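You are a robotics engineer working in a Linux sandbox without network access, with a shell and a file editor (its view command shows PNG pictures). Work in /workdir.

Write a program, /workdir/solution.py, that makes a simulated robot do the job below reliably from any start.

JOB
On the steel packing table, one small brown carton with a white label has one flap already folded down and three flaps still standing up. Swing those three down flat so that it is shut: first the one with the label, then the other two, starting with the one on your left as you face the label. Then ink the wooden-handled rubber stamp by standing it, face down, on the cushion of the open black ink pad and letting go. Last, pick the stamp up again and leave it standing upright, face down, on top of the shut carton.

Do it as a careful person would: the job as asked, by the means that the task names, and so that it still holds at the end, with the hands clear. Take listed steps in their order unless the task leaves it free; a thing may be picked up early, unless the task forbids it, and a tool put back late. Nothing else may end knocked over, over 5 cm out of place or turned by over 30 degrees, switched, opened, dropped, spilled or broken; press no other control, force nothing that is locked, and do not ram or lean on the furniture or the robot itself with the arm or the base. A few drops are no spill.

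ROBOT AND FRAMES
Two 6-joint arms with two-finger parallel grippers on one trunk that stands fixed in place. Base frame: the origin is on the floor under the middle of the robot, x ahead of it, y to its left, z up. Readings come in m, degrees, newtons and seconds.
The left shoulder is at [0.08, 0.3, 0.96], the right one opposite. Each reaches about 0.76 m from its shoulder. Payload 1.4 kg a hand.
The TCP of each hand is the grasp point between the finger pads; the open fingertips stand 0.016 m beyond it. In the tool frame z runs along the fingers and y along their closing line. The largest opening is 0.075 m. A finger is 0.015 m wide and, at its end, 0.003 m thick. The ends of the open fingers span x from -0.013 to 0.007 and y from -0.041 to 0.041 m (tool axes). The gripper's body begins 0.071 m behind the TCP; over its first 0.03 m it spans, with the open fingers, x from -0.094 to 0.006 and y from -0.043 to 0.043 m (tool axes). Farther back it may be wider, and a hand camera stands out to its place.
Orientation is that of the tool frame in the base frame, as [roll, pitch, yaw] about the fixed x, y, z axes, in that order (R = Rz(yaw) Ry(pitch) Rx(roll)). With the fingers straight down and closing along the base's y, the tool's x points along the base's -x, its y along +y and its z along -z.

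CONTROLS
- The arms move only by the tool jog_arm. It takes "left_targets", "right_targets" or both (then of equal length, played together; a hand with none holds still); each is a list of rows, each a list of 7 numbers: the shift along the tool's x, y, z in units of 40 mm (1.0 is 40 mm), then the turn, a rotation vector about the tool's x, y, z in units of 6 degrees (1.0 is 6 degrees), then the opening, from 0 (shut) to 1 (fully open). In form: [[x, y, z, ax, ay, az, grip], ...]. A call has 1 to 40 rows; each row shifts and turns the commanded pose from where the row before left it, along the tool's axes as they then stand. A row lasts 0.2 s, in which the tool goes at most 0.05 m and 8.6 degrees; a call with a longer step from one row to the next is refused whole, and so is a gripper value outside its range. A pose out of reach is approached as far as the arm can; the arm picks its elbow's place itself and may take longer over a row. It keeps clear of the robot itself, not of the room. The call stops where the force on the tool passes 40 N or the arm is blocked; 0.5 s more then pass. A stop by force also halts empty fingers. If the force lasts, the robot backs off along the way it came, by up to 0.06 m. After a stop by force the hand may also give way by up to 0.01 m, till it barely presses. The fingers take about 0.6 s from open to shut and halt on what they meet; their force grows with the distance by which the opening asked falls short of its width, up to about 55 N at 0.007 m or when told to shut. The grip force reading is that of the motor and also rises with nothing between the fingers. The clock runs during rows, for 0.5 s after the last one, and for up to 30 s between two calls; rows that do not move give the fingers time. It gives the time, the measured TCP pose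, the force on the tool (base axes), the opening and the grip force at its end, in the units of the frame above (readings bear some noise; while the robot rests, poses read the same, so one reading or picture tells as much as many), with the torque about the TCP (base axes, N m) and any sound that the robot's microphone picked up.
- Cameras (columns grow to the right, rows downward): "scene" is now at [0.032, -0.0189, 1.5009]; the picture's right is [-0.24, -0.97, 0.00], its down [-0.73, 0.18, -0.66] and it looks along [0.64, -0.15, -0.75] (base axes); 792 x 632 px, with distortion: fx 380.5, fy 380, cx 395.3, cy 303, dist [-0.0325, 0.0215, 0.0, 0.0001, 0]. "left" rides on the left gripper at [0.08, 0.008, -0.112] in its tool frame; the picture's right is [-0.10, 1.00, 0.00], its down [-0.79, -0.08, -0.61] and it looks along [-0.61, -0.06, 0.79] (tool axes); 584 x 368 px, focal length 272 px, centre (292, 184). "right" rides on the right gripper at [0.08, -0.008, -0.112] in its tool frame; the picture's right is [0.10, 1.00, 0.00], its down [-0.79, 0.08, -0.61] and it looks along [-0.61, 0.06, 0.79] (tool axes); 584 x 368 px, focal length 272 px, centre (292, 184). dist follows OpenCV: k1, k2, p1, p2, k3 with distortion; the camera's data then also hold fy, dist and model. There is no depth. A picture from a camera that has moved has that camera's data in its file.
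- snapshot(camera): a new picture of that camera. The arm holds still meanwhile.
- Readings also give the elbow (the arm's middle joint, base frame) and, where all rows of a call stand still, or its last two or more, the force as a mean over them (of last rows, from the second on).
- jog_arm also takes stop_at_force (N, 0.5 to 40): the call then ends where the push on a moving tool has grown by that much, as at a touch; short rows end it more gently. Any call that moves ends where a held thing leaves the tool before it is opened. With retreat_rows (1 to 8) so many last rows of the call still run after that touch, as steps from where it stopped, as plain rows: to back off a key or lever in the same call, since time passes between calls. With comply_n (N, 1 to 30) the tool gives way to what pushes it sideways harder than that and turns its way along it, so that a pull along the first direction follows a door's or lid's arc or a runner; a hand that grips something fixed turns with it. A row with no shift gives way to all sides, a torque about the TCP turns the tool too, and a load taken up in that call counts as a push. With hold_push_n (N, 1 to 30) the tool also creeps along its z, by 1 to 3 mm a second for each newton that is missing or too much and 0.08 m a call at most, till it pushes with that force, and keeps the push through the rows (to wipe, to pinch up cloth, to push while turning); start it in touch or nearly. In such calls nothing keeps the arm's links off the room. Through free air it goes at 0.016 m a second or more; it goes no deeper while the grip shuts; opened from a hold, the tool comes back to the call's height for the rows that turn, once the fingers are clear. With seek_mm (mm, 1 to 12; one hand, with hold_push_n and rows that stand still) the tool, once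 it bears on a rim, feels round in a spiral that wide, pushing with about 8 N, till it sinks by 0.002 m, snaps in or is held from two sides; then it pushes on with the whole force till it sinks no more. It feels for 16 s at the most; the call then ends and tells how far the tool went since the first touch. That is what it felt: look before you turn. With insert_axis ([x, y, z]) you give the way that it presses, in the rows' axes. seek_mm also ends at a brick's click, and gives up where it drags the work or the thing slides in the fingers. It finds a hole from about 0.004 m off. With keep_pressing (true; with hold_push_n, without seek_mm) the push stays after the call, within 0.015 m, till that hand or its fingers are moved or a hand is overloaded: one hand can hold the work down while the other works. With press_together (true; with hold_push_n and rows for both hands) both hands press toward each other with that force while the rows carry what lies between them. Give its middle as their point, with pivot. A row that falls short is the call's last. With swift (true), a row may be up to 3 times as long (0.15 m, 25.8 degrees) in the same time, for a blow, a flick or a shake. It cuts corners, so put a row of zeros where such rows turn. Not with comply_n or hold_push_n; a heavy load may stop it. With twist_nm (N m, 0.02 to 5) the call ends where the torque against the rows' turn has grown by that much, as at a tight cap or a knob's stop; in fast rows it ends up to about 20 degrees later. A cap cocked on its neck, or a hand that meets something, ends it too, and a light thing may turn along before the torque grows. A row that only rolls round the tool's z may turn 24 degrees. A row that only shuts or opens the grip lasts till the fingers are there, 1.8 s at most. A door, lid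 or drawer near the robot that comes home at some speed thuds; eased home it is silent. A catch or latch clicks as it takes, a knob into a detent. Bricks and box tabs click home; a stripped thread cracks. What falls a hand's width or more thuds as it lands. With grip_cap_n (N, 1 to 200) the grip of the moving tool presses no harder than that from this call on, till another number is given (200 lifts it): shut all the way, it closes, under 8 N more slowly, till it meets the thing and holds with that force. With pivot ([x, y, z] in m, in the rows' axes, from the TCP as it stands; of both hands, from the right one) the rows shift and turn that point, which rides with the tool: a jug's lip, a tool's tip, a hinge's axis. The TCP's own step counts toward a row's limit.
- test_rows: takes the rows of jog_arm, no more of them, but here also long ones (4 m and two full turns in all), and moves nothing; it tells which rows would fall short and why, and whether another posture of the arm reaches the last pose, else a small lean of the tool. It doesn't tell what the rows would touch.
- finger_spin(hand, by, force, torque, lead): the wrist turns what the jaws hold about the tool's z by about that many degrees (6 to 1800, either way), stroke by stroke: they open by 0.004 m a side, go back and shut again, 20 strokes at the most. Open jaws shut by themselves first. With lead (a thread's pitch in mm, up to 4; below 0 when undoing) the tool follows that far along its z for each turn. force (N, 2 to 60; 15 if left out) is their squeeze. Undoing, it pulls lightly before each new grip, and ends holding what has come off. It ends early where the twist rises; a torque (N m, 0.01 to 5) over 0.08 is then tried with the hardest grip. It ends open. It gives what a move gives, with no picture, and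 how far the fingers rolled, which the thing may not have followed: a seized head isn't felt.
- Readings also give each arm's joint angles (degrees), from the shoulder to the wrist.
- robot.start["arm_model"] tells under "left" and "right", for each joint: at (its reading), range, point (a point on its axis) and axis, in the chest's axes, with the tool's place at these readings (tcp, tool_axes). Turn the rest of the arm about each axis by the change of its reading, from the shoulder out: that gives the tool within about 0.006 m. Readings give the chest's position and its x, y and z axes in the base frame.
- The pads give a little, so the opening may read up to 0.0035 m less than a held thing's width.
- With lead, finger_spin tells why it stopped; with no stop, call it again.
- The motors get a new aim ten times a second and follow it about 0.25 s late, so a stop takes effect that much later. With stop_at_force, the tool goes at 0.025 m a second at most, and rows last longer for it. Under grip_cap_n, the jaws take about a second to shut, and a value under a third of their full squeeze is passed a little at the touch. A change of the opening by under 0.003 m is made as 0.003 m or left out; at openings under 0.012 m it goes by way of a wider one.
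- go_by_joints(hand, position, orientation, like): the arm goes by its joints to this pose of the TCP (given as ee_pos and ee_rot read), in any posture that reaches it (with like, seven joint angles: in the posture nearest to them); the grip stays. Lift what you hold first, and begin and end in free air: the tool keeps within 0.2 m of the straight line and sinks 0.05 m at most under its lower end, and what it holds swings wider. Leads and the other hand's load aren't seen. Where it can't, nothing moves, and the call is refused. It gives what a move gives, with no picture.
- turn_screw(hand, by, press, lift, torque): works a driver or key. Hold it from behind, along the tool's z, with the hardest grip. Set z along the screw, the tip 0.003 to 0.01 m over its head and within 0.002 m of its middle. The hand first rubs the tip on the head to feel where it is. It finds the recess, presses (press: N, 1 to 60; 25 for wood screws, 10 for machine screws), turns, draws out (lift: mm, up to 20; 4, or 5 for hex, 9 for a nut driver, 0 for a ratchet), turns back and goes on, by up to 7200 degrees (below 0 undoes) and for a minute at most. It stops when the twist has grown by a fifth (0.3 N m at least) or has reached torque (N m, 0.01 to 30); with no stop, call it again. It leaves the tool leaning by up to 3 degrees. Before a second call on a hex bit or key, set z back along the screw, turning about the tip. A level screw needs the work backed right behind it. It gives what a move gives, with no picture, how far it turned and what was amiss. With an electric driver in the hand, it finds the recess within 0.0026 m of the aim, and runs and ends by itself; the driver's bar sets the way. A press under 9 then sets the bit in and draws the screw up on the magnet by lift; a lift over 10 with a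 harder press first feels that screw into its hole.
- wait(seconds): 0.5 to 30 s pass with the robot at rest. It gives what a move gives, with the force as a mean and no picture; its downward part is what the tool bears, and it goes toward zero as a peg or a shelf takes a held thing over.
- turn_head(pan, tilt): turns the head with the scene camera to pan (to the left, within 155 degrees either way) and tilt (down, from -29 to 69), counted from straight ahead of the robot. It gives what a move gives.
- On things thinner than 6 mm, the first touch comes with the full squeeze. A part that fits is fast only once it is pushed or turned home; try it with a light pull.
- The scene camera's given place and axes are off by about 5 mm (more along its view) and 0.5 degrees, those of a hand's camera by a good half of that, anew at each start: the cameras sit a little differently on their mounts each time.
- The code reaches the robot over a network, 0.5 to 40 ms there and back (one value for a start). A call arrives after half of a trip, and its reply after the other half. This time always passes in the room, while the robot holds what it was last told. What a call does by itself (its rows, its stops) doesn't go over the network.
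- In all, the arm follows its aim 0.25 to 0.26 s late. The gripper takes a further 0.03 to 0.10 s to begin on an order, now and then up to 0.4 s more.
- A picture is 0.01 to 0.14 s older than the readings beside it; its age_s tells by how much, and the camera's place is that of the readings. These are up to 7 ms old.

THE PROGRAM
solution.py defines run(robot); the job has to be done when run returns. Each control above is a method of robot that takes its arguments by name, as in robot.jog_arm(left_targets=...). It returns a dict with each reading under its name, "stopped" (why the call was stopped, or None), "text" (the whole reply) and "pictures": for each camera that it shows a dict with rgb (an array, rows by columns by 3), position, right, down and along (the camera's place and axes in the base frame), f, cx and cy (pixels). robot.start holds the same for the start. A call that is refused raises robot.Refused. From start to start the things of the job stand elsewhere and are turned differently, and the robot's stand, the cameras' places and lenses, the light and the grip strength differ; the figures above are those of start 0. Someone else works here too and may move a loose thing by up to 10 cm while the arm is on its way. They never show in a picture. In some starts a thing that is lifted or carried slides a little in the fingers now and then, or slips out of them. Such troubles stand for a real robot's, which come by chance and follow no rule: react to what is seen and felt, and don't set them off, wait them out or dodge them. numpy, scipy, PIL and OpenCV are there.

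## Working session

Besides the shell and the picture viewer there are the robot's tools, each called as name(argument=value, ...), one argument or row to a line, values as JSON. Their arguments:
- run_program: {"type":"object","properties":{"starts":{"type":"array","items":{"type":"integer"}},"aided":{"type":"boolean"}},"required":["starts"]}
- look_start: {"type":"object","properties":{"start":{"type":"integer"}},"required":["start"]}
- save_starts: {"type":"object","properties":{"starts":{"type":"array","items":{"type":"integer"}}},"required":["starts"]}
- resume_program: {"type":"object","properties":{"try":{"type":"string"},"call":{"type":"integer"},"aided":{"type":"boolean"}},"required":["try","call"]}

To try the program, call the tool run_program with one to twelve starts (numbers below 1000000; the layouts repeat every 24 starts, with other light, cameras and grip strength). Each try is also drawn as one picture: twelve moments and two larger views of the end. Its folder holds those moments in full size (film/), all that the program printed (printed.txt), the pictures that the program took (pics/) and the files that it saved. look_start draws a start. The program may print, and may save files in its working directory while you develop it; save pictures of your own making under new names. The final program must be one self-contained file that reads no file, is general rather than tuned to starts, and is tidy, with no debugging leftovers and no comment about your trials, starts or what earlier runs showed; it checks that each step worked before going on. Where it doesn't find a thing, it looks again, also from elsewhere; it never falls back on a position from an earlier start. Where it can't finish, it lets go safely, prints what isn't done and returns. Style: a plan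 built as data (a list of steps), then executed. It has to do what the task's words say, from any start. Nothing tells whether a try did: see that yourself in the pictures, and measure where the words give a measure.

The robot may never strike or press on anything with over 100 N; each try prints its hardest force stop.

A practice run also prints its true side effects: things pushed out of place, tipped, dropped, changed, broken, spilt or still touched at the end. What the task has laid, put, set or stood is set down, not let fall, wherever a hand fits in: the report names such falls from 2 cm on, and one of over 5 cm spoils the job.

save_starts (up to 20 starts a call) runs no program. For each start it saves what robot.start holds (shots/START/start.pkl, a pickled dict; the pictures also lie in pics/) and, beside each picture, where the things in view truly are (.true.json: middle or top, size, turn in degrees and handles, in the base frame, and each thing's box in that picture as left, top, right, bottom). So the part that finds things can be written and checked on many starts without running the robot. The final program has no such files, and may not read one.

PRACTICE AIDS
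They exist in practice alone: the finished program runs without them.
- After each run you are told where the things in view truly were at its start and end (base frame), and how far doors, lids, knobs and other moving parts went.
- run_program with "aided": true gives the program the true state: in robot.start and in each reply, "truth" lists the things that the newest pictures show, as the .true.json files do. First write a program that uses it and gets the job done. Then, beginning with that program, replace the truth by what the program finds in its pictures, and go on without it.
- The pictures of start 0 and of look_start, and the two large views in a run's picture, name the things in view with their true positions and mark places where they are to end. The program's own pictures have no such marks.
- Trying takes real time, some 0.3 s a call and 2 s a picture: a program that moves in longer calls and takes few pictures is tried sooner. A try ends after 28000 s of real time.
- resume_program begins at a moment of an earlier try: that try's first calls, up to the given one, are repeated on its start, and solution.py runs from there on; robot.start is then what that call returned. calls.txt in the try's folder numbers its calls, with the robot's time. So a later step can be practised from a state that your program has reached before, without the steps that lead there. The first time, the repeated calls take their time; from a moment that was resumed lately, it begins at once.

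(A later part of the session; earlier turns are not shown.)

```bash
cd /workdir/dev; cat a_head.py c_arm.py d_geom.py
```

```text
"""Shut the carton's three flaps, ink the stamp on the pad, stand it on the carton.

Lengths are in metres and angles in radians, in the robot's base frame.  A hand pose is
[x, y, z, azimuth, tilt]: the fingers lean `tilt` from straight down toward `azimuth`
and close along a level line.
"""
import copy
from collections import namedtuple
from contextlib import suppress
from itertools import chain

import cv2
import numpy as np
from scipy.spatial.transform import Rotation

DEG = np.pi / 180
UP = np.array([0.0, 0.0, 1.0])
SIDES = ("left", "right")

# The table and the things of the job.
TABLE_Z = 0.800
WORK_AREA = (0.28, 0.92, -0.52, 0.68)       # x and y ranges in which things are looked for
CARTON_AREA = (0.38, 0.86, -0.48, 0.48)
CARTON_HALF = (0.097, 0.090)        # half depth (from the label to the back) and half width
CARTON_HEIGHT = 0.199
CARTON_TOP = 1.003                  # where the shut flaps bear a load
STAMP_HALF = (0.031, 0.016)         # the stamp's block
FACE_HALF = (0.029, 0.0135)         # its rubber face
KNOB_Z = 0.062                      # the knob's middle over the stamp's face
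KNOB_RADIUS = 0.015
CUSHION_Z = 0.814
CUSHION_HALF = (0.048, 0.029)
TRAY_HALF = (0.055, 0.036)          # the open lid is as large and lies beside the tray


class Trouble(Exception):
    """A step cannot be finished."""


def unit(v):
    return np.asarray(v, float) / np.linalg.norm(v)


def heading(angle):
    return np.array([np.cos(angle), np.sin(angle), 0.0])


def wrap(angle, period=2 * np.pi):
    return (angle + period / 2) % period - period / 2


def turned(yaw):
    c, s = np.cos(yaw), np.sin(yaw)
    return np.array([[c, -s, 0.0], [s, c, 0.0], [0.0, 0.0, 1.0]])



# ---------------------------------------------------------------- arms

def tool_axes(azimuth, tilt):
    c, s = np.cos(tilt), np.sin(tilt)
    return turned(azimuth) @ np.array([[-c, 0.0, s], [0.0, 1.0, 0.0], [-s, 0.0, -c]])


def make_pose(point, azimuth, tilt):
    return np.array([*point, azimuth, tilt])


def shifted(pose, shift):
    return make_pose(pose[:3] + shift, *pose[3:])


def backed_off(pose, distance):
    return shifted(pose, -distance * tool_axes(*pose[3:])[:, 2])


def fill_in(poses, step=0.03, turn=6 * DEG):
    """Poses along the straight lines between the given ones, without the first."""
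    out = []
    for a, b in zip(poses, poses[1:]):
        d = b - a
        n = int(np.ceil(max(np.linalg.norm(d[:3]) / step, np.hypot(*d[3:]) / turn, 1e-9)))
        out += [a + d * (i + 1) / n for i in range(n)]
    return out


class Block:
    """An upright box that the arm keeps clear of."""

    def __init__(self, centre, yaw, half):
        self.centre, self.axes, self.half = np.array(centre), turned(yaw), np.array(half)

    def distance(self, points):
        d = np.abs((points - self.centre) @ self.axes) - self.half
        return np.linalg.norm(np.maximum(d, 0), axis=-1) + np.minimum(d.max(axis=-1), 0)


class Clutter:
    """Like a block: the coloured things that a view shows lying on the table."""

    CELL, TOP = 0.005, TABLE_Z + 0.015

    def __init__(self, view):
        x, y = np.meshgrid(np.arange(*WORK_AREA[:2], self.CELL), np.arange(*WORK_AREA[2:], self.CELL), indexing="ij")
        pixels = view.project(np.dstack([x, y, np.full(x.shape, self.TOP)]))
        coloured = np.uint8((view.colour(pixels)[..., 1] > 0.27) & (view.read(view.open, pixels) > 0.5))
        covered = cv2.morphologyEx(coloured, cv2.MORPH_CLOSE, np.ones((11, 11)))
        self.gaps = self.CELL * cv2.distanceTransform(1 - covered, cv2.DIST_L2, 3)

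    def distance(self, points):
        cells = np.clip((points[..., :2] - WORK_AREA[::2]) / self.CELL, 0, np.array(self.gaps.shape) - 1).astype(int)
        return np.hypot(self.gaps[cells[..., 0], cells[..., 1]], np.maximum(points[..., 2] - self.TOP, 0.0))


TABLE = Block([1.25, 0.0, TABLE_Z - 0.05], 0.0, [1.0, 2.0, 0.05])
TRUNK = [Block([0.0, 0.0, 0.5], 0.0, [0.13, 0.37, 0.52]), Block([0.0, 0.0, 0.45], 0.0, [0.17, 0.42, 0.45])]


def hand_balls(opening):
    """Balls (x, y, z, radius; tool frame) round the hand and its camera."""
    balls = [(-0.044, 0, -0.13, 0.040), (-0.044, 0, -0.17, 0.045),
             (0.04, 0, -0.118, 0.014), (0.085, 0, -0.118, 0.020)]
    for side in (-1, 1):
        balls += [(-0.003, side * (opening / 2 + 0.002), 0.008, 0.010),
                  (-0.012, side * (opening / 2 + 0.004), -0.020, 0.016),
                  (-0.015, side * (opening / 2 + 0.006), -0.050, 0.020),
                  (-0.045, side * (opening / 2 + 0.006), -0.055, 0.020),
                  (-0.015, side * 0.035, -0.088, 0.025), (-0.072, side * 0.035, -0.088, 0.025)]
    return balls


class Arm:
    """One arm: where it can reach, what its camera shows, and moves through hand poses.

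    Its poses are those at which the scene camera would see the hand: the readings plus `offset`."""

    def __init__(self, robot, side):
        self.robot, self.side = robot, side
        start, keep = robot.start, [0, 1, 3, 4, 5, 6]
        model = start["arm_model"][side]
        chest, frame = np.array(start["chest position"]), np.array(start["chest axes"])
        points = np.array(model["point"])[keep] @ frame + chest
        axes = np.array(model["axis"])[keep] @ frame
        tcp = np.array(model["tcp"]) @ frame + chest
        tool = (np.array(model["tool_axes"]) @ frame).T
        wrist = points[5] + axes[5] * ((points[4] - points[5]) @ axes[5])
        self.wrist = tool.T @ (wrist - tcp)
        self.base = np.array([*points[0, :2], points[1, 2]])
        self.lengths = np.linalg.norm(np.diff([self.base, *points[1:4], wrist], axis=0), axis=1)
        self.sense = np.sign([axes[0, 2], 1, 1, 1, axes[4] @ np.cross(axes[3], tool[:, 2]),
                              axes[5] @ tool[:, 2]])
        self.at = np.array(model["at"])[keep] * DEG
        self.range = np.array(model["range"])[keep] * DEG
        self.offset = np.zeros(3)
        self.zero = self.posture(tcp, tool)[0]
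        self.rest = self.reaching(np.sign(self.base[1]) * 60 * DEG, 0.28, 1.0, 20 * DEG)
        self.grip = 1.0
        self.load = []
        self.camera_shift, self.camera_match = np.zeros(3), 0.3
        self.note(start)
        self.aim_where_it_is()
        self.view_of(start["pictures"][side])

    # Where it is and where it can go

    def note(self, reply):
        self.point = reply[self.side + "_ee_pos"] + self.offset
        self.axes = Rotation.from_euler("xyz", reply[self.side + "_ee_rot"], degrees=True).as_matrix()
        self.opening = reply[self.side + "_grip_width"]

    def correct(self, shift):
        """The hand was seen to be this far from where it was thought to be."""
        self.offset, self.point, self.aim = self.offset + shift, self.point + shift, shifted(self.aim, shift)

    @property
    def place(self):
        return place_of(self.point, self.axes)

    def bearing(self, point):
        return np.arctan2(*(point[:2] - self.base[:2])[::-1])

    def radius(self, point):
        return np.linalg.norm(point[:2] - self.base[:2])

    def reaching(self, bearing, radius, height, tilt, skew=0.0):
        point = self.base + radius * heading(bearing)
        return make_pose([*point[:2], height], bearing + skew, tilt)

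    def polar(self, pose):
        """The arguments with which `reaching` gives that pose."""
        return np.array([self.bearing(pose), self.radius(pose), pose[2], pose[4], pose[3] - self.bearing(pose)])

    def posture(self, point, axes):
        """Inverse kinematics: link angles, spare reach, and where elbow, forearm's end and wrist motor are."""
        shoulder, upper, fore, link = self.lengths
        wrist = point - self.offset + axes @ self.wrist - self.base
        swing = np.arctan2(wrist[1], wrist[0])
        plane = turned(swing)
        x, y, z = axes.T @ plane
        pitch = np.arctan2(-z[2], z[0])
        c, s = np.cos(pitch), np.sin(pitch)
        lean = np.arctan2(-z[1], c * z[0] - s * z[2])
        roll = np.arctan2(s * y[0] + c * y[2], -s * x[0] - c * x[2])
        r, h = np.hypot(*wrist[:2]) - link * c - shoulder, wrist[2] + link * s
        span = np.hypot(r, h)
        bend = np.arccos(np.clip((span ** 2 - upper ** 2 - fore ** 2) / (2 * upper * fore), -1, 1))
        lift = np.arctan2(-h, r) - np.arctan2(fore * np.sin(bend), upper + fore * np.cos(bend))
        ends = np.array([[shoulder + upper * np.cos(lift), 0, -upper * np.sin(lift)], [shoulder + r, 0, h],
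                         [shoulder + r + link * c + 0.06 * s, 0, h - link * s + 0.06 * c]])
        angles = np.array([swing, lift, bend, pitch - lift - bend, lean, roll])
        return angles, upper + fore - span, ends @ plane.T + self.base + self.offset

    def room(self, poses, blocks, opening=None):
        """For each pose, the least gap to the blocks, to the trunk and to the limits of the arm's reach.

        It holds for the hand as it is, or for the empty hand with the given opening."""
        if opening is not None:
            balls = np.array(hand_balls(opening))
        else:
            balls = np.array(hand_balls(2 * KNOB_RADIUS if self.load else 0.075 * self.grip) + self.load)
        radii = np.r_[balls[:, 3], [0.05] * 5, 0.035]
        points, limits = [], []
        for pose in poses:
            axes = tool_axes(*pose[3:])
            angles, spare, ends = self.posture(pose[:3], axes)
            joints = self.at + self.sense * wrap(angles - self.zero)
            slack = min(*(joints - self.range[:, 0]), *(self.range[:, 1] - joints), 74 * DEG - abs(angles[4]))
            limits.append(min(spare, 0.2 * slack))
            points.append(np.vstack([balls[:, :3] @ axes.T + pose[:3], np.linspace(*ends[:2], 5), ends[2]]))
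        gaps = [(block.distance(np.array(points)) - radii).min(axis=1) for block in blocks + TRUNK]
        return np.min([limits] + gaps, axis=0)

    def route(self, goal, blocks):
        """The legs of the shortest of some ways to the goal that keep clear of the blocks, or None."""
        start = self.aim
        tight = self.room([start, goal], blocks) - 0.003
        nearest = min(start[0], goal[0]) - 0.03 if self.load else -np.inf       # a load stays over the table

        def stations(pose):
            bearing, radius, height, tilt, skew = self.polar(pose)
            for pull in (0.0, 0.04, 0.08, 0.16, 0.26):
                for rise in (0.0, 0.06, 0.14, 0.22):
                    yield self.reaching(bearing, max(radius - pull, min(radius, 0.26)), height + rise,
                                        tilt if self.load else max(tilt, min(3 * rise, 0.7)), skew * (pull < 0.1))

        def swing(a, b):
            count = int(abs(self.bearing(a) - self.bearing(b)) / (15 * DEG)) + 2
            return [self.reaching(*polar) for polar in np.linspace(self.polar(a), self.polar(b), count)[1:]]

        def gap(way):
            """The least room on the way, leaving out the stretches that lead away from tight ends."""
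            path = np.array(fill_in(sum(way, [start])))
            room = self.room(path, blocks)
            allowed = np.min([end + 0.2 * np.linalg.norm(path[:, :3] - pose[:3], axis=1)
                              for end, pose in zip(tight, (start, goal))], axis=0)
            return np.where(room >= allowed, 1.0, room).min()

        ways = [[[a], swing(a, b), [goal]] for a in stations(start) for b in stations(goal)
                if min(a[0], b[0]) > nearest]
        ways.sort(key=lambda way: np.linalg.norm(np.diff(sum(way, [start]), axis=0)[:, :3], axis=1).sum())
        gaps = []
        for way in ways:
            gaps.append(gap(way))
            if gaps[-1] >= 0.03:
                break
        return ways[np.argmax(gaps)] if max(gaps) >= 0.006 else None

    # Seeing

    def balls(self):
        """Balls that amply cover the arm as it stands."""
        def row(a, b, radius, count=8):
            return [(*point, radius) for point in np.linspace(a, b, count)]

        elbow, forearm, motor = self.posture(self.point, self.axes)[2]
        body, wrist, camera = put(self.place, [[-0.044, 0, -0.11], self.wrist, [0.09, 0, -0.12]])
        return ([(*put(self.place, centre), radius + 0.014) for *centre, radius in hand_balls(self.opening)]
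                + row(body, wrist, 0.055) + row(body, camera, 0.022) + row(wrist, motor, 0.05, 3)
                + row(wrist, forearm, 0.055, 3) + row(forearm, elbow, 0.06) + row(elbow, self.base, 0.07))

    def view_of(self, picture):
        """The hand camera's view without the hand; the open fingers show how the camera sits."""
        view, hand = View(picture), hand_shape(self.opening)
        view.place += self.offset
        if self.opening > 0.07 and self.camera_match < 0.38:
            seen, match = view.fit(self.place, [0.004] * 3 + [0] * 3, hand[:4], black_edge, (5, 3, 2, 1.3))
            if match > self.camera_match:
                self.camera_shift, self.camera_match = (self.point - seen[:3]) @ self.axes, match
        view.place += self.axes @ self.camera_shift
        return view.without(self.place, hand)

    def look(self):
        return self.view_of(self.robot.snapshot(camera=self.side)["pictures"][self.side])

    # Moving

    def aim_where_it_is(self):
        azimuth = np.arctan2(-self.axes[0, 1], self.axes[1, 1])
        tilt = np.arctan2(self.axes[:, 2] @ heading(azimuth), -self.axes[2, 2])
        self.aim, self.aim_axes = make_pose(self.point, azimuth, tilt), self.axes

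    def move(self, poses, step=0.03, **options):
        """Go through the poses in straight lines."""
        rows, aim, aim_axes = [], self.aim, self.aim_axes
        for pose in fill_in([aim, *poses], step):
            axes = tool_axes(*pose[3:])
            shift = aim_axes.T @ (pose[:3] - aim[:3]) / 0.04
            turn = Rotation.from_matrix(aim_axes.T @ axes).as_rotvec() / (6 * DEG)
            parts = int(np.linalg.norm(turn) / 1.4) + 1
            rows += [np.r_[shift * (part == 0), turn / parts, self.grip].tolist() for part in range(parts)]
            aim, aim_axes = pose, axes
        for first in range(0, len(rows), 40):
            reply = self.robot.jog_arm(**{self.side + "_targets": rows[first:first + 40]}, **options)
            self.note(reply)
            if reply["stopped"] or "out of reach" in reply["text"]:
                self.aim_where_it_is()
                raise Trouble(f"the {self.side} arm did not get there: {reply['stopped'] or 'out of reach'}")
        self.aim, self.aim_axes = aim, aim_axes

    def set_grip(self, grip, **options):
        self.grip = float(grip)
        self.move([self.aim] * 5, **options)

    def settle(self, point, within=0.002, tries=4):
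        """Make up for the soft joints: shift the aim till the hand is at the point."""
        for _ in range(tries):
            miss = point - self.point
            if np.linalg.norm(miss) < within:
                return
            self.move([shifted(self.aim, miss)], 0.008)

    def sink(self, floor, spot=None):
        """Lower the hand gently, onto the spot if one is given, till it rests on something.

        False if it gets to the floor's height."""
        heights = [np.inf, self.point[2]]
        while self.point[2] > floor:
            aside = (0.0, 0.0) if spot is None else np.clip(0.8 * (spot - self.point[:2]), -0.003, 0.003)
            self.move([shifted(self.aim, [*aside, -0.005])], 0.003)
            heights.append(self.point[2])
            lag = self.point[2] - self.aim[2]
            if lag > 0.032 or lag > 0.02 and heights[-3] - heights[-1] < 0.002:
                self.move([shifted(self.aim, (lag - 0.008) * UP)], 0.008)
                return True
        return False

    def travel(self, goal, blocks, watch=lambda: None):
        """Go round the blocks to the goal; `watch` is called after each leg."""
        way = self.route(goal, blocks)
        if way is None:
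            raise Trouble(f"the {self.side} arm has no clear way")
        for leg in way:
            if not np.allclose(leg[-1], self.aim, atol=1e-4):
                self.move(leg, 0.02 if self.load else 0.03)
                watch()


# ---------------------------------------------------------------- ways to handle the things

FINGERTIP = np.array([0.007, 0.0, 0.016])       # the shut fingers' lower corner, tool frame
PUSH_RADIUS = 0.062                             # how far from its hinge a flap is pushed
GRASP = np.array([-0.007, 0.0, -0.004])         # where the knob's middle lies in the fingers
LOW_GRASP = np.array([-0.002, 0.0, 0.003])      # the same for a stamp that lies
LOW_OPENING = 0.057
STAND_OFF = 0.07                                # from how far the open hand comes to the stamp
LIFT = 0.045                                    # how high the stamp is lifted
HOVER = 0.032                                   # how high the stamp is brought over its goal


def flap_block(carton, name):
    corners = flap_corners(name, 0.0)
    low, high = corners.min(axis=0), corners.max(axis=0)
    return Block(put(carton, (low + high) / 2), carton[3], (high - low) / 2 + 0.002)


def carton_block(carton, height=CARTON_TOP - TABLE_Z):
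    return Block(put(carton, height / 2 * UP), carton[3], [*CARTON_HALF, height / 2])


def pad_block(pad):
    return Block(put(pad, 0.008 * UP), pad[3], [*TRAY_HALF, 0.008])


def stamp_block(stamp):
    points = put(stamp, np.vstack(STAMP_SHAPE)) @ turned(stamp[3])
    low, high = points.min(axis=0), points.max(axis=0)
    return Block(turned(stamp[3]) @ (low + high) / 2, stamp[3], (high - low) / 2)


def push_pose(carton, name, angle, along, azimuth, tilt):
    point = put(carton, on_flap(name, angle, PUSH_RADIUS, along))
    return make_pose(point - tool_axes(azimuth, tilt) @ FINGERTIP, azimuth, tilt)


def push_start(carton, name, *push):
    return shifted(push_pose(carton, name, -40 * DEG, *push), 0.015 * turned(carton[3]) @ FLAPS[name]["out"])


def choose_push(arms, carton, name, standing):
    """The arm, the place along the hinge and the hand's direction for swinging a flap down."""
    others = [flap_block(carton, other) for other in standing if other != name]
    ahead = [carton_block(carton), flap_block(carton, name), *others]
    below = [carton_block(carton, CARTON_HEIGHT - 0.025)]
    inward = -turned(carton[3]) @ FLAPS[name]["out"]
    near = -np.sign(np.cross(inward, UP) @ heading(carton[3]))
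    spots = (0.0, 0.015, -0.015, 0.03, -0.03) if name == "label" else near * np.array([0.03, 0.05, 0.065])
    options = []
    for arm in arms:
        for along in spots:
            bearing = arm.bearing(put(carton, on_flap(name, 90 * DEG, PUSH_RADIUS, along)))
            for skew in np.arange(-30, 31, 10) * DEG:
                for tilt in np.arange(35, 71, 5) * DEG:
                    cost = (abs(skew) + abs(tilt - 45 * DEG) + 4 * abs(along)
                            - heading(bearing + skew) @ inward)
                    options.append((cost, arm, along, bearing + skew, tilt))
    for need in (0.022, 0.012, 0.005):
        for _, arm, *push in sorted(options, key=lambda option: option[0]):
            arc = [push_pose(carton, name, angle * DEG, *push) for angle in (-20, 0, 30, 60, 95)]
            if (arm.room([push_start(carton, name, *push)], ahead, 0.0).min() >= need
                    and arm.room(arc, others, 0.0).min() >= need
                    and arm.room(arc, below, 0.0).min() >= need / 3):
                return arm, push
    raise Trouble(f"no hand reaches the {name} flap")


# A held stamp: where its knob is in the tool frame, its yaw less the hand's azimuth when it is upright,
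# and the hand's tilt at which it is upright.
Hold = namedtuple("Hold", "knob twist lean")


def hold_of(stamp, pose):
    axes = turned(-pose[3]) @ axes_of(stamp)
    incline = np.arctan2(axes[0, 2], axes[2, 2])
    length = axes_of([0, 0, 0, 0, -incline, 0]) @ axes[:, 0]
    knob = (knob_of(stamp) - pose[:3]) @ tool_axes(*pose[3:])
    return Hold(knob, np.arctan2(length[1], length[0]), pose[4] + incline)


def held_stamp(hold, pose):
    axes = axes_of([0, 0, 0, pose[3], hold.lean - pose[4], 0]) @ turned(hold.twist)
    return place_of(pose[:3] + tool_axes(*pose[3:]) @ hold.knob - KNOB_Z * axes[:, 2], axes)


def grasp_pose(stamp, azimuth, tilt):
    knob = GRASP if stands(stamp) else LOW_GRASP
    return make_pose(knob_of(stamp) - tool_axes(azimuth, tilt) @ knob, azimuth, tilt)


def release_pose(hold, point, azimuth, tilt):
    """The hand's pose at which the held stamp rests on that point."""
    return make_pose(point - foot_of(held_stamp(hold, make_pose(np.zeros(3), azimuth, tilt))), azimuth, tilt)


SKEWS = np.arange(-90, 91, 5) * DEG             # the hand's azimuth less the arm's bearing


def grasp_costs(arm, stamp, tilt, blocks):
    """How awkward each skew is for taking or leaving the stamp at that place."""
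    knob = knob_of(stamp)
    poses = [make_pose(knob - tool_axes(azimuth, tilt) @ GRASP, azimuth, tilt) for azimuth in arm.bearing(stamp) + SKEWS]
    poses += [backed_off(pose, STAND_OFF) for pose in poses] + [shifted(pose, HOVER * UP) for pose in poses]
    room = arm.room(poses, blocks, 0.075).reshape(3, -1).min(axis=0)
    return np.where(room > 0.006, np.abs(SKEWS) + 3 * ramp(room, 0.035, 0.005) ** 2, np.inf)


def leaving_costs(arm, tilt, twists, goal, blocks, leeway):
    """How awkward it is to leave the stamp at a goal, for each of its twists in the hand and each skew."""
    askew = np.abs(wrap(twists[:, None] + arm.bearing(goal.place) + SKEWS - goal.place[3], np.pi)) / goal.slack
    return goal.cost + grasp_costs(arm, goal.place, tilt, blocks) + np.where(askew <= leeway, askew ** 2, np.inf)


def times_failed(failures, arm, azimuth, tilt):
    """How many of the failed grasps (arm, azimuth, tilt) were much like this one."""
    return sum(np.hypot(azimuth - grasp[1], tilt - grasp[2]) < 12 * DEG for grasp in failures if grasp[0] is arm)


def choose_grasp(arms, stamp, goals, blocks, failures):
    """The arm, azimuth and tilt with which the stamp can be taken and brought to one of the goals; or None."""
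    best, least = None, np.inf
    for arm in arms:
        azimuths = arm.bearing(stamp) + SKEWS
        for tilt in np.arange(20, 71, 5) * DEG:
            taking = (grasp_costs(arm, stamp, tilt, blocks) + 0.5 * abs(tilt - 40 * DEG)
                      + times_failed(failures, arm, azimuths, tilt))
            for goal in goals:
                if taking.min() + goal.cost < least:
                    costs = taking + (leaving_costs(arm, tilt, stamp[3] - azimuths, goal, blocks, 1.0)
                                      + 0.4 * np.abs(SKEWS - SKEWS[:, None])).min(axis=1)
                    if costs.min() < least:
                        best, least = (arm, azimuths[costs.argmin()], tilt), costs.min()
    return best


def choose_release(arm, hold, goals, blocks):
    """The hand's pose for standing the stamp that it holds at the best of the goals; or None.

    A stamp that is let go with a slight lean rights itself, the more so along its length."""
    best, least = None, np.inf
    most = (17 + 15 * np.cos(hold.twist) ** 2) * DEG
    for goal in goals:
        for lean in sorted(np.arange(-30, 31, 5) * DEG, key=abs):
            if abs(lean) <= most and goal.cost + 6 * abs(lean) < least:
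                tilt = hold.lean + lean
                costs = (leaving_costs(arm, tilt, np.array([hold.twist]), goal, blocks, 1.5)[0]
                         + 6 * abs(lean) + 0.4 * np.abs(SKEWS - arm.polar(arm.aim)[4]))
                if costs.min() < least:
                    azimuth = arm.bearing(goal.place) + SKEWS[costs.argmin()]
                    best, least = release_pose(hold, goal.place[:3], azimuth, tilt), costs.min()
    return best


# Ways to take a stamp that lies: the hand's azimuth less the handle's heading, and its tilt, in degrees.
# After those of the first kind the hand can turn it upright, after the others only lay it elsewhere.
RAISING_WAYS = [(0, -25), (0, -20), (0, -15), (180, 50)]
SHIFTING_WAYS = [(turn + side * slant, tilt) for slant in (0, 15, 30, 45) for tilt in (30, 20, 40, 10, 0, 50)
                 for turn in (0, 180) for side in (-1, 1)]


def has_low_room(arm, pose, blocks):
    return arm.room([shifted(pose, 0.008 * UP), shifted(pose, LIFT * UP), backed_off(pose, STAND_OFF)],
                    blocks, LOW_OPENING).min() > 0.004


def choose_low_grasp(arms, stamp, ways, blocks, failures=()):
    """The arm, azimuth and tilt of the first of those ways in which a lying stamp can be taken; or None."""
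    handle = axes_of(stamp)[:, 2]
    for turn, tilt in np.array(ways) * DEG:
        for arm in sorted(arms, key=lambda arm: arm.radius(stamp)):
            azimuth = arm.bearing(stamp) + wrap(np.arctan2(handle[1], handle[0]) + turn - arm.bearing(stamp))
            if (not times_failed(failures, arm, azimuth, tilt)
                    and has_low_room(arm, grasp_pose(stamp, azimuth, tilt), blocks)):
                return arm, azimuth, tilt
    return None


def choose_laying(arm, hold, spots, blocks):
    """The hand's pose for laying the stamp on a spot so that it can be raised from there; else just laid; or None."""
    poses = [release_pose(hold, spot, arm.bearing(spot) + skew, arm.aim[4])
             for spot in spots for skew in sorted(SKEWS[::3], key=abs)]
    poses = [pose for pose in poses if has_low_room(arm, pose, blocks)]

    def raisable(pose):
        stamp = held_stamp(hold, pose)
        return all(choose_low_grasp([arm], stamp + [0.02, 0, 0, error, 0, 0], RAISING_WAYS, blocks)
                   for error in (-12 * DEG, 12 * DEG))

    return next(filter(raisable, poses), poses[0] if poses else None)


Goal = namedtuple("Goal", "place slack cost")   # slack: how far the stamp's yaw may differ from the place's


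def cushion_goals(pad):
    return [Goal(level(*pad[:2], CUSHION_Z, pad[3]), 14 * DEG, 0.0)]


def spot_goals(spots):
    """Places on the table, for a stamp that cannot be brought to its goal in one go."""
    return [Goal(level(*spot, 0.0), np.pi, 10.0 + 0.1 * rank) for rank, spot in enumerate(spots)]


def carton_goals(carton):
    """Places on the left flap, which lies flattest, or else on the right one."""
    return [Goal(level(*put(carton, [-forward, side * 0.045, 0])[:2], CARTON_TOP, carton[3]), np.pi,
                 20 * forward + 0.3 * (side < 0))
            for forward in (0.0, 0.015, 0.03, 0.05) for side in (1, -1)]
```

```bash
cd /workdir/dev; sed -n 1,330p e_job.py
```

```text
# ---------------------------------------------------------------- the job

HEAD_POSES = [(5, 48), (22, 53), (-15, 53), (5, 40)]        # pan and tilt, in degrees
SKID = 0.005                                                # how far a low hand slides outward as it presses
CLEAR_HEIGHT = 1.08                                         # of a hand over the carton


class Job:
    """What is known of the table, and the deeds and checks of which the plan is made."""

    def __init__(self, robot):
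        self.robot = robot
        self.arms = [Arm(robot, side) for side in SIDES]
        self.head = None
        self.overview = None            # the scene view in which the things were last found
        self.backdrop = None            # an overview less the stamp
        self.carton = self.pad = self.stamp = None
        self.unshut = list(FLAPS)
        self.upright = list(FLAPS)      # the flaps that have not been touched
        self.doubted = []               # places at which a hand's camera found no stamp
        self.alarms = []                # places from which something seemed to have gone
        self.carrier = None             # the arm that holds the stamp
        self.hold = None                # how it holds it
        self.pickup = None              # its pose when it had lifted it
        self.failures = []              # the grasps that have failed since the stamp was last taken
        self.clutter = []
        self.spots = []                 # free places on the table
        self.slit_seen = False

    # Looking

    def picture(self):
        return View(self.robot.snapshot(camera="scene")["pictures"]["scene"])

    def scene(self):
        """What the head sees past the arms."""
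        view = self.picture()
        for arm in self.arms:
            view = view.without(arm.place, hand_shape(arm.opening), arm.balls())
        return view if self.carrier is None else view.without(balls=stamp_balls(self.load(), 0.014))

    def load(self):
        """The place of the held stamp."""
        return held_stamp(self.hold, make_pose(self.carrier.point, *self.carrier.aim[3:]))

    def has_lost_stamp(self):
        return self.carrier is not None and self.carrier.opening < 0.018

    def without_stamp(self, view):
        standing = self.stamp is not None and self.carrier is None
        return view.without(balls=stamp_balls(self.stamp, 0.008)) if standing else view

    def overviews(self):
        """Views from the head in one pose after another, in which the carton is found anew."""
        for head in HEAD_POSES:
            if head != self.head:
                self.robot.turn_head(pan=head[0], tilt=head[1])
                self.head = head
            self.overview = self.scene()
            carton = find_carton(self.overview, self.upright, self.carton)
            if carton is not None:
                self.carton = carton
                yield self.overview

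    def side_views(self):
        """Views from the hands, held high on either side of the carton, of what it hides from the head."""
        for arm, side in zip(self.arms, (1, -1)):
            if self.carton is not None and self.carrier is None:
                bearing = arm.bearing(moved(self.carton, [0.0, side * 0.2, 0.0]))
                arm.travel(arm.reaching(bearing, 0.33, 1.06, 20 * DEG), self.blocks())
                view = arm.look()
                seen, match = view.fit_about(arm.point, self.carton, carton_shape(self.upright), any_edge,
                                             (16, 10, 6, 3.5, 2))
                self.withdraw()
                yield view.aligned(seen, self.carton) if match > 0.4 else view

    def survey_carton(self):
        if next(self.overviews(), None) is None:
            raise Trouble("the carton is not to be seen")

    def survey(self):
        """Find the carton, the pad and the stamp, looking again and from elsewhere if need be."""
        pad = None
        for view in chain(self.overviews(), self.side_views()):
            beside = view.without(self.carton, carton_shape([]))
            if pad is None:
                pad = find_pad(self.without_stamp(beside), self.pad)
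            if pad is not None:
                self.pad, self.spots = pad, bare_spots(beside, self.carton, pad)
                backdrop = self.backdrop if view is self.overview else None
                stamp = self.stamp if self.carrier else find_stamp(view, self.carton, pad, self.stamp, backdrop,
                                                                   self.doubted)
                if stamp is not None:
                    self.stamp = stamp
                    self.clutter = [Clutter(self.without_stamp(beside))]
                    return
        raise Trouble(f"the {'ink pad' if pad is None else 'stamp'} is not to be seen")

    def watch(self, everything):
        """Make sure that the things still stand where the overview showed them, and that a load is still held."""
        if self.has_lost_stamp():
            raise Trouble("the stamp has slipped out of the fingers")
        view = self.scene()
        things = [("carton", view, self.carton, carton_shape(self.upright), brown_edge)]
        if everything:
            view = view.without(self.carton, carton_shape(self.upright))
            things.append(("ink pad", self.without_stamp(view), self.pad, PAD_SHAPE, black_edge))
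            if self.carrier is None:
                things.append(("stamp", view, self.stamp, STAMP_SHAPE, any_edge))
        for name, view, place, *looks in things:
            false_alarm = any(np.linalg.norm(place[:3] - other[:3]) < 0.005 for other in self.alarms)
            if not false_alarm and view.kept(self.overview, place, *looks) < 0.7:
                self.alarms.append(place)
                raise Trouble(f"the {name} seems to have moved")

    # Going about

    def blocks(self, with_stamp=True):
        blocks = [TABLE, carton_block(self.carton), *self.clutter]
        blocks += [flap_block(self.carton, name) for name in self.upright]
        if self.pad is not None:
            blocks.append(pad_block(self.pad))
        if with_stamp and self.stamp is not None and self.carrier is None:
            blocks.append(stamp_block(self.stamp))
        return blocks

    def clear_view(self):
        for arm in self.arms:
            arm.move([make_pose([*arm.aim[:2], max(arm.aim[2], 0.92)], *arm.aim[3:]),
                      arm.reaching(arm.bearing(arm.aim), 0.26, 1.0, 15 * DEG)])
            arm.move([arm.rest])

    def carton_is_found(self):
        self.survey_carton()
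        return True

    def withdraw(self):
        """Bring the empty hands to rest, and one with the stamp back to where it took it."""
        if self.has_lost_stamp():
            self.stamp = level(*self.load()[:2], TABLE_Z, 0.0)
            self.carrier.load, self.carrier = [], None
        for arm in self.arms:
            goal = self.pickup if arm is self.carrier else arm.rest
            if self.carton is not None and np.linalg.norm(arm.aim - goal) > 0.05:
                arm.travel(goal, self.blocks())
        return True

    # The flaps

    def sight_carton(self, arm):
        """Learn from the hand's camera where the hand is beside the open carton."""
        seen, match = arm.look().fit_about(arm.point, self.carton, carton_shape(self.upright), brown_edge,
                                           (16, 10, 6, 3.5, 2))
        shift = put(self.carton, (arm.point - seen[:3]) @ axes_of(seen)) - arm.point
        if match < 0.38 or np.linalg.norm(shift) > 0.045:
            return False
        for other in self.arms:
            other.correct(shift if other is arm else shift * [0.7, 0.7, 0.0])
        return True

    def finger_angle(self, arm, name):
        """The angle at which the fingertips would hold a flap."""
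        tip = (put(arm.place, FINGERTIP) - self.carton[:3]) @ axes_of(self.carton) - on_flap(name, 0.0, 0.0, 0.0)
        return np.arctan2(-tip @ FLAPS[name]["out"], tip[2])

    def fold(self, name):
        """Swing a flap down with the tips of the shut fingers."""
        self.survey_carton()
        arm, push = choose_push(self.arms, self.carton, name, self.unshut)
        start = push_start(self.carton, name, *push)
        arm.grip = 0.0
        arm.travel(start, self.blocks() + [flap_block(self.carton, name)], lambda: self.watch(False))
        sighted = len(self.upright) == len(FLAPS) and self.sight_carton(arm)
        arm.settle(start[:3], 0.004)
        end = (75 if name != "label" else 78 if sighted else 60) * DEG
        self.upright = [other for other in self.upright if other != name]
        try:
            arm.move([push_pose(self.carton, name, angle, *push) for angle in np.linspace(-40 * DEG, end, 12)], 0.01)
            if name == "label":
                self.level_label_flap(arm, (100 if sighted else 110) * DEG)
            else:
                arm.sink(push_pose(self.carton, name, 90 * DEG, *push)[2] - 0.025)
        finally:
            with suppress(Trouble):         # as high as the arm reaches will do
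                arm.move([make_pose([*arm.aim[:2], CLEAR_HEIGHT], *arm.aim[3:])], 0.015)

    def level_label_flap(self, arm, farthest):
        """Nothing stops this flap, so it is eased down till it is seen to lie level.

        The head sees the slit open one step sooner than the hand does, if nothing hides it."""
        self.slit_seen = False
        while self.finger_angle(arm, "label") < farthest and arm.point[2] - arm.aim[2] < 0.03:
            if self.slit_seen or slit_shows(arm.look(), self.carton, (-0.06, 0.06), 0.03) >= 0.85:
                self.slit_seen = True
                return
            view = self.picture()
            self.slit_seen = any(slit_shows(view, self.carton, span, 0.007) >= 0.7
                                 for span in ((0.035, 0.075), (-0.075, -0.035)))
            arm.move([shifted(arm.aim, -0.003 * UP)], 0.003)

    def flap_is_shut(self, name):
        self.survey_carton()
        slit = slit_shows(self.overview, self.carton, (0.015, 0.05) if name == "left" else (-0.05, -0.015), 0.007)
        if name == "label":
            shut = self.slit_seen or slit > 0.7
        else:
            shut = slit < 0.5 and side_flap_angle(self.overview, self.carton, name) >= 83 * DEG
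        if shut:
            self.unshut.remove(name)
        return shut

    # The stamp

    def sight_stamp(self, arm, stamp):
        """The stamp as the hand's camera sees it near that place, or None."""
        sure = stands(stamp) and arm is not self.carrier
        seen, match = arm.look().fit_about(knob_of(stamp), stamp, STAMP_SHAPE, any_edge, (10, 6, 3.5, 2, 1.3),
                                           (3.5 if sure else 8) * DEG)
        return seen if match >= 0.48 and np.linalg.norm(knob_of(seen) - knob_of(stamp)) < 0.04 else None

    def line_up(self, arm, grasp):
        """Bring the open fingers round the knob, looking after each move; the stamp as it was last seen."""
        for distance in (STAND_OFF, 0.03) + 5 * (0.0,):
            point = backed_off(grasp, distance)[:3]
            arm.move([shifted(arm.aim, point - arm.point)], 0.01)
            arm.settle(point, 0.003, 2)
            seen = self.sight_stamp(arm, self.stamp)
            if seen is None:
                self.doubted.append(self.stamp)
                raise Trouble("the stamp is not where it was seen")
            shift = knob_of(self.stamp) - knob_of(seen)
            arm.correct(shift)
            if distance == 0 and (np.abs((point - arm.point) @ arm.axes) < (0.004, 0.004, 0.006)).all():
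                return moved(seen, shift)
        raise Trouble("the fingers do not get round the knob")

    def take_stamp(self, arm, azimuth, tilt):
        """Take the stamp by its knob and lift it."""
        grasp = grasp_pose(self.stamp, azimuth, tilt)
        opening = arm.grip = 1.0 if stands(self.stamp) else LOW_OPENING / 0.075
        arm.travel(backed_off(grasp, STAND_OFF), self.blocks(), lambda: self.watch(True))
        try:
            seen = self.line_up(arm, grasp)
            arm.set_grip(0.0, grip_cap_n=25)
            arm.set_grip(0.0)
            if not 0.02 < arm.opening < 0.038:
                raise Trouble("the fingers missed the knob")
        except Trouble:
            self.failures.append((arm, azimuth, tilt))
            arm.set_grip(opening)
            arm.move([backed_off(grasp, STAND_OFF)], 0.015)
            raise
        self.backdrop = self.overview.without(balls=stamp_balls(self.stamp, 0.014))
        self.carrier, self.pickup, self.failures = arm, shifted(grasp, LIFT * UP), []
        self.note_hold(level(*self.stamp[:3], seen[3]) if stands(self.stamp) else seen)
        arm.move([shifted(arm.aim, LIFT * UP)], 0.01)
        arm.settle(self.pickup[:3], 0.008)

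    def note_hold(self, stamp):
        arm = self.carrier
        hold = hold_of(stamp, make_pose(arm.point, *arm.aim[3:]))
        self.hold = hold._replace(knob=hold.knob * [1, 0, 1])
        arm.load = [(*((centre - arm.point) @ arm.aim_axes), radius) for *centre, radius in stamp_balls(self.load())]

    def has_slid(self):
        """Whether the held stamp is seen to have slid in the fingers; its new hold is then noted."""
        expected = self.load()
        seen = self.sight_stamp(self.carrier, expected)
        slid = seen is not None and np.linalg.norm(put(seen, FACE) - put(expected, FACE), axis=1).max() > 0.013
        if slid:
            self.note_hold(seen)
        return slid

    def carry_stamp(self, goals, spots):
        """Bring the held stamp over the best of the goals, else over a spot; the hand's pose for letting go."""
        arm, blocks = self.carrier, self.blocks()
        for _ in range(3):
            pose = choose_release(arm, self.hold, goals, blocks)
            if pose is None:
                pose = choose_laying(arm, self.hold, spots, blocks)
            if pose is None:
                raise Trouble("the hand has no place for the stamp")
            hover = shifted(pose, HOVER * UP)
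            arm.travel(hover, blocks, lambda: self.watch(not on_carton_level(held_stamp(self.hold, pose))))
            arm.settle(hover[:3], 0.003)
            if not self.has_slid():
                return pose
        raise Trouble("the stamp keeps sliding in the fingers")

    def set_stamp_down(self, pose):
        """Lower the hand toward the pose till the stamp rests, and let go."""
        arm, hover = self.carrier, self.carrier.aim
        place = held_stamp(self.hold, pose)
        skid = 0.0 if on_carton_level(place) else SKID
        arm.move([shifted(hover, -0.012 * UP)], 0.005)
        if not arm.sink(pose[2] - 0.03, (pose[:3] - skid * heading(arm.bearing(pose)))[:2]):
            arm.move([hover], 0.01)
            raise Trouble("the stamp found nothing to rest on")
        place = moved(place, (arm.point - pose[:3]) * [1, 1, 0])
        self.stamp = level(*foot_of(place), pose[3] + self.hold.twist) if stands(place) else place
        self.carrier, arm.load = None, []
        arm.set_grip(1.0 if stands(place) else LOW_OPENING / 0.075)
        arm.move([backed_off(arm.aim, STAND_OFF)], 0.015)

    def put_stamp_back(self):
        """Leave a stamp that is still in hand where it was taken."""
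        self.withdraw()
        if self.carrier is not None:
            self.set_stamp_down(shifted(self.pickup, -LIFT * UP))
            self.withdraw()

    def move_stamp(self, goals_at):
        """Stand the stamp at one of the goals that `goals_at` gives for the things as they are found.

        Where that cannot be done in one go, it is put on a free spot from which it can."""
        try:
            self.survey()
        except Trouble:
            self.put_stamp_back()
            raise
        spots = sorted(self.spots, key=lambda spot: min(abs(arm.radius(spot) - 0.43) for arm in self.arms)
                       + 0.3 * np.linalg.norm(spot - self.stamp[:3]))
        goals = goals_at() + spot_goals(spots[:20])
        if self.carrier is None:
            blocks = self.blocks(with_stamp=False)
            if stands(self.stamp):
                grasp = choose_grasp(self.arms, self.stamp, goals, blocks, self.failures)
            else:
```

```bash
cd /workdir/dev; sed -n 330,400p e_job.py; cat spy.py; cat ed.py
```

```text
            else:
                grasp = choose_low_grasp(self.arms, self.stamp, RAISING_WAYS + SHIFTING_WAYS, blocks, self.failures)
            if grasp is None:
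                self.doubted.append(self.stamp)
                raise Trouble("no hand can take the stamp")
            self.take_stamp(*grasp)
        self.set_stamp_down(self.carry_stamp(goals, spots))

    def ink_stamp(self):
        self.move_stamp(lambda: cushion_goals(self.pad))

    def stamp_stands_free(self):
        if self.carrier is not None:
            return False
        self.survey()
        return stands(self.stamp)

    def stamp_is_on_cushion(self):
        return self.stamp_stands_free() and cushion_margin(self.pad, self.stamp) >= 0.001

    def stamp_carton(self):
        self.move_stamp(lambda: carton_goals(self.carton))

    def stamp_is_on_carton(self):
        return (self.stamp_stands_free() and on_carton_level(self.stamp)
                and all(lies_over(corner, self.carton, CARTON_HALF) for corner in put(self.stamp, FACE)))


Step = namedtuple("Step", "title deed check details", defaults=[()])

PLAN = [
    Step("bring the arms out of the view", Job.clear_view, Job.carton_is_found),
    Step("shut the flap with the label", Job.fold, Job.flap_is_shut, ("label",)),
    Step("shut the left flap", Job.fold, Job.flap_is_shut, ("left",)),
    Step("shut the right flap", Job.fold, Job.flap_is_shut, ("right",)),
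    Step("stand the stamp on the ink pad's cushion", Job.ink_stamp, Job.stamp_is_on_cushion),
    Step("stand the stamp on the carton", Job.stamp_carton, Job.stamp_is_on_carton),
]
GIVING_UP = Step("let go of the stamp", Job.put_stamp_back, lambda job: job.carrier is None)
ATTEMPTS = 10


def carry_out(job, step):
    """Do a step and withdraw the hands till its check holds; False if it does not after all attempts."""
    def tried(action, *details):
        try:
            return action(job, *details)
        except (Trouble, job.robot.Refused) as trouble:
            print(f"{step.title}: {trouble}")
            return False

    for _ in range(ATTEMPTS):
        tried(step.deed, *step.details)
        if tried(Job.withdraw) and tried(step.check, *step.details):
            return True
        print(f"{step.title}: not yet done")
    return False


def run(robot):
    job = Job(robot)
    for number, step in enumerate(PLAN):
        if not carry_out(job, step):
            carry_out(job, GIVING_UP)
            print("Not done:", "; ".join(step.title for step in PLAN[number:]))
            return
    print("The carton is shut and the inked stamp stands on it.")


# ======== dev wrapper
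import pickle, builtins, sys, time, traceback
LOG = []
OUT = open("out.txt", "w")
def dbg(*a): builtins.print(*a, file=OUT, flush=True)
def print(*a): dbg("PRINT", *a); builtins.print(*a)
T = {}; J = {}
def mm(v): return (np.asarray(v) * 1000).round().astype(int)
def t_carton():
    b = T.get('printed parcel carton'); return b and level(*b['centre'][:2], 0.8, (b['yaw'] + 90) * DEG)
def t_stamp():
    t = T.get('rubber stamp'); return t and level(*t['centre'][:2], t['centre'][2] - 0.039, t['yaw'] * DEG)
def say_stamp(r):
    if r is None: return "NONE"
    t = T.get('rubber stamp'); mid = put(r, 0.039 * UP)
    return "%s %s mid %s" % ("stands" if stands(r) else "LIES", np.round(r[3:] / DEG), mid.round(3)) + (" err %s true yaw %s tilt %s" % (mm(mid - t['centre']), t['yaw'], t.get('tilt')) if t else "")
def t_pad():
    if 'ink pad/top' in T: t = T['ink pad/top']; return level(*t['top'][:2], 0.8, t['yaw'] * DEG)
    if 'ink pad' in T:
        t = T['ink pad']; y = t['yaw'] * DEG; c = np.array(t['centre']) - 0.036 * heading(y + np.pi / 2); return level(*c[:2], 0.8, y)
def t_flaps(): return [T.get("printed parcel carton %s flap" % n, {}).get("now") for n in ("front", "left", "right")]
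def err(p, t, period=2 * np.pi):
    if p is None: return "NONE"
    if t is None: return str(p.round(3))
    return "%s %.0f" % (mm(p[:3] - t[:3]), wrap(p[3] - t[3], period) / DEG)
def callers():
    f = sys._getframe(2); o = []
    while f and len(o) < 6:
        if f.f_code.co_name not in ("<lambda>", "w", "call", "scene", "picture", "look", "carry_out", "tried", "run", "real_run", "job"): o.append(f.f_code.co_name)
        f = f.f_back
    return o
class Spy:
    def __init__(self, robot):
        self.r = robot; self.start = robot.start; self.last = robot.start; self.Refused = robot.Refused; self.n = 0; self.take(robot.start)
    def take(self, r):
        for t in r.get("truth", []):
            k = t["name"] + ("/top" if "top" in t else ""); old = T.get(k)
            if old and k in ("rubber stamp", "ink pad", "printed parcel carton"):
                d = np.array(t["centre"]) - old["centre"]
                if np.linalg.norm(d) > 0.012 and not (k == "rubber stamp" and J.get("job") and J["job"].carrier):
                    dbg("  !!! moved", k, mm(d), "yaw", old["yaw"], t["yaw"], "tilt", t.get("tilt"), "call", self.n)
            T[k] = t
        if "time_s" in r: self.last = r
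        if "out of reach" in r.get("text", ""): dbg("  !!! short call", self.n, [l for l in r["text"].split("\n") if "out of reach" in l])
        if r.get("stopped"): dbg("  !!! stopped call", self.n, r["stopped"], "|", r["text"][:300].replace("\n", " "))
        return r
    def __getattr__(self, n):
        def call(**k):
            r = getattr(self.r, n)(**k); self.n += 1; self.take(r)
            if n == "snapshot":
                job = J.get("job"); who = callers()
                LOG.append(dict(label=who[0], who=who, call=self.n, cam=k["camera"], jpg=cv2.imencode(".png", r["pictures"][k["camera"]]["rgb"])[1],
                                pic={a: b for a, b in r["pictures"][k["camera"]].items() if a != "rgb"}, truth=dict(T),
                                read={a: v for a, v in self.last.items() if a not in ("pictures", "truth", "text", "arm_model")},
                                state=job and dict(carton=job.carton, pad=job.pad, stamp=job.stamp, upright=list(job.upright), hold=job.hold and tuple(job.hold), carrier=job.carrier and job.carrier.side,
                                                   arms=[dict(offset=a.offset, aim=a.aim, shift=a.camera_shift) for a in job.arms])))
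            return r
        return call
def after(owner, name, say):
    f = owner[name] if isinstance(owner, dict) else getattr(owner, name)
    def w(*a, **k):
        t0 = time.time(); r = f(*a, **k)
        try: s = say(r, *a, **k)
        except Exception as e: s = "dbg error %r" % e
        if s: dbg("  [%d]" % J["spy"].n, name, s, *(["(%.0fs)" % (time.time() - t0)] if time.time() - t0 > 3 else []))
        return r
    if isinstance(owner, dict): owner[name] = w
    else: setattr(owner, name, w)
G = globals()
def rel(arm):
    t = T.get("rubber stamp")
    if not t: return "open %.4f lag %s" % (arm.opening, mm(arm.point - arm.aim[:3]))
    return "knob-read(tool) %s yaw %.0f tilt %s open %.4f lag %s" % (mm((put(t_stamp(), KNOB_Z * UP) - arm.point + arm.offset) @ arm.axes), t["yaw"], t.get("tilt"), arm.opening, mm(arm.point - arm.aim[:3]))
def t_margin():
    return "true margin %.0f" % (1000 * cushion_margin(t_pad(), t_stamp())) if T else ""
after(G, "best_of", lambda r, fits, least, last=None: "%s" % sorted([round(float(f[1]), 2) for f in fits])[::-1][:4])
after(G, "find_carton", lambda r, *a: err(r, t_carton()) + " flaps %s" % t_flaps())
after(G, "find_pad", lambda r, *a: err(r, t_pad()))
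FITS = []
after(G, "fit_stamp", lambda r, *a: FITS.append("%s%.2f" % ("" if stands(r[0]) else "L", r[1])))
def fits_said():
    s = sorted(FITS, key=lambda f: -float(f.lstrip("L"))); n = len(FITS); FITS.clear(); return " n=%d " % n + " ".join(s[:6])
after(G, "find_stamp", lambda r, v, c, pad, *a: say_stamp(r) + fits_said() + (" margin %.0f " % (1000 * cushion_margin(pad, r)) + t_margin() if r is not None and .81 < r[2] < .9 else ""))
after(G, "choose_low_grasp", lambda r, arms, s, ways, *b: len(ways) > 9 and (r and "%s skew %.0f tilt %.0f" % (r[0].side, (r[1] - r[0].bearing(s)) / DEG, r[2] / DEG) or "NONE"))
after(G, "choose_laying", lambda r, a, *b: "NONE" if r is None else "%s skew %.0f" % (r[:3].round(3), a.polar(r)[4] / DEG))
after(G, "choose_push", lambda r, a, c, n, s: "%s %s %s %s" % (n, r[0].side, mm(r[1][0]), np.round(np.array(r[1][1:]) / DEG)))
after(G, "choose_grasp", lambda r, a, s, *b: r and "%s skew %.0f tilt %.0f" % (r[0].side, (r[1] - r[0].bearing(s)) / DEG, r[2] / DEG))
after(G, "choose_release", lambda r, a, h, g, b: "NONE lean %.0f" % (h.lean / DEG) if r is None else "%s skew %.0f tilt %.0f lean %.0f twist %.0f knob %s" % (r[:3].round(3), a.polar(r)[4] / DEG, r[4] / DEG, h.lean / DEG, h.twist / DEG, mm(h.knob)))
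after(G, "slit_shows", lambda r, v, c, span, d: "%.2f %s %s" % (r, span, t_flaps()) + (" finger %s" % [round(J["job"].finger_angle(a, "label") / DEG) for a in J["job"].arms if np.linalg.norm(a.aim - a.rest) > .1] if d > .02 else ""))
after(G, "side_flap_angle", lambda r, *a: "%.0f" % (r / DEG))
after(View, "kept", lambda r, v, e, p, s, edge: r < 0.9 and "%.2f %s" % (r, "pad" if s is PAD_SHAPE else "stamp" if s is STAMP_SHAPE else "carton"))
after(View, "fit_about", lambda r, v, p, g, s, *a: "m %.2f shift %s turn %s" % (r[1], mm(put(r[0], (p - g[:3]) @ axes_of(g)) - p), np.round(Rotation.from_matrix(axes_of(r[0]) @ axes_of(g).T).as_rotvec() / DEG)))
after(Job, "line_up", lambda r, j, a, g: "offset %s miss %s" % (mm(a.offset), mm((g[:3] - a.point) @ a.axes)))
after(Arm, "set_grip", lambda r, a, g, **k: not k and "%s %s" % (g, rel(a)))
after(Job, "has_slid", lambda r, j: r and "SLID !!!")
after(Arm, "sink", lambda r, a, f, spot=None: ("off %s " % mm(a.point[:2] - spot) if a.load else "") + "%s z %.3f %s" % (r, a.point[2], t_flaps() if not a.load else rel(a) + " " + t_margin()))
after(Job, "take_stamp", lambda r, j, a, *b: rel(a))
after(Job, "set_stamp_down", lambda r, j, *b: say_stamp(j.stamp) + " " + (t_margin() if .81 < j.stamp[2] < .9 else ""))
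DROPS = []
HIDE = []
real_find = find_stamp
def find_stamp(view, *a):
    return None if HIDE and view is J["job"].overview and J["job"].stamp is None else real_find(view, *a)
real_travel = Arm.travel
def dropping_travel(arm, goal, blocks, watch=lambda: None):
    job = J["job"]
    if arm.load and DROPS and (goal[2] > 1.0) == DROPS[0] and not np.allclose(goal, job.pickup):
        DROPS.pop(0)
        rng = np.random.default_rng(int(abs(job.carton[1]) * 1e6))
        path = fill_in(sum(arm.route(goal, blocks), [arm.aim]), 0.02); k = int(rng.uniform(0.15, 0.95) * (len(path) - 3))
        rows = path[:k + 1]; arm.move(rows, 0.021)
        dbg("  DEV DROP at", arm.point.round(3))
        arm.grip = 1.0; arm.move(path[k + 1:k + 4], 0.021); arm.set_grip(0.0)
        raise Trouble("dev drop")
    return real_travel(arm, goal, blocks, watch)
Arm.travel = dropping_travel
real_run = run
def run(robot):
    J["spy"] = Spy(robot); t0 = time.time()
    init = Job.__init__
    def w(self, r): init(self, r); J["job"] = self
    Job.__init__ = w
    try: real_run(J["spy"])
    except Exception: dbg(traceback.format_exc()); raise
    finally:
        dbg("END", t_flaps(), T and (T["rubber stamp"]["centre"], T["rubber stamp"]["tilt"]), "calls", J["spy"].n, "real %.0f s" % (time.time() - t0))
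        pickle.dump(LOG, open("log.pkl", "wb"))
def edit(f,*pairs):
    s=open(f).read()
    for old,new in pairs:
        if isinstance(old,tuple): old=s[s.index(old[0]):s.index(old[1],s.index(old[0])) if old[1] else None]
        assert old in s, old
        s=s.replace(old,new)
    open(f,'w').write(s)
```

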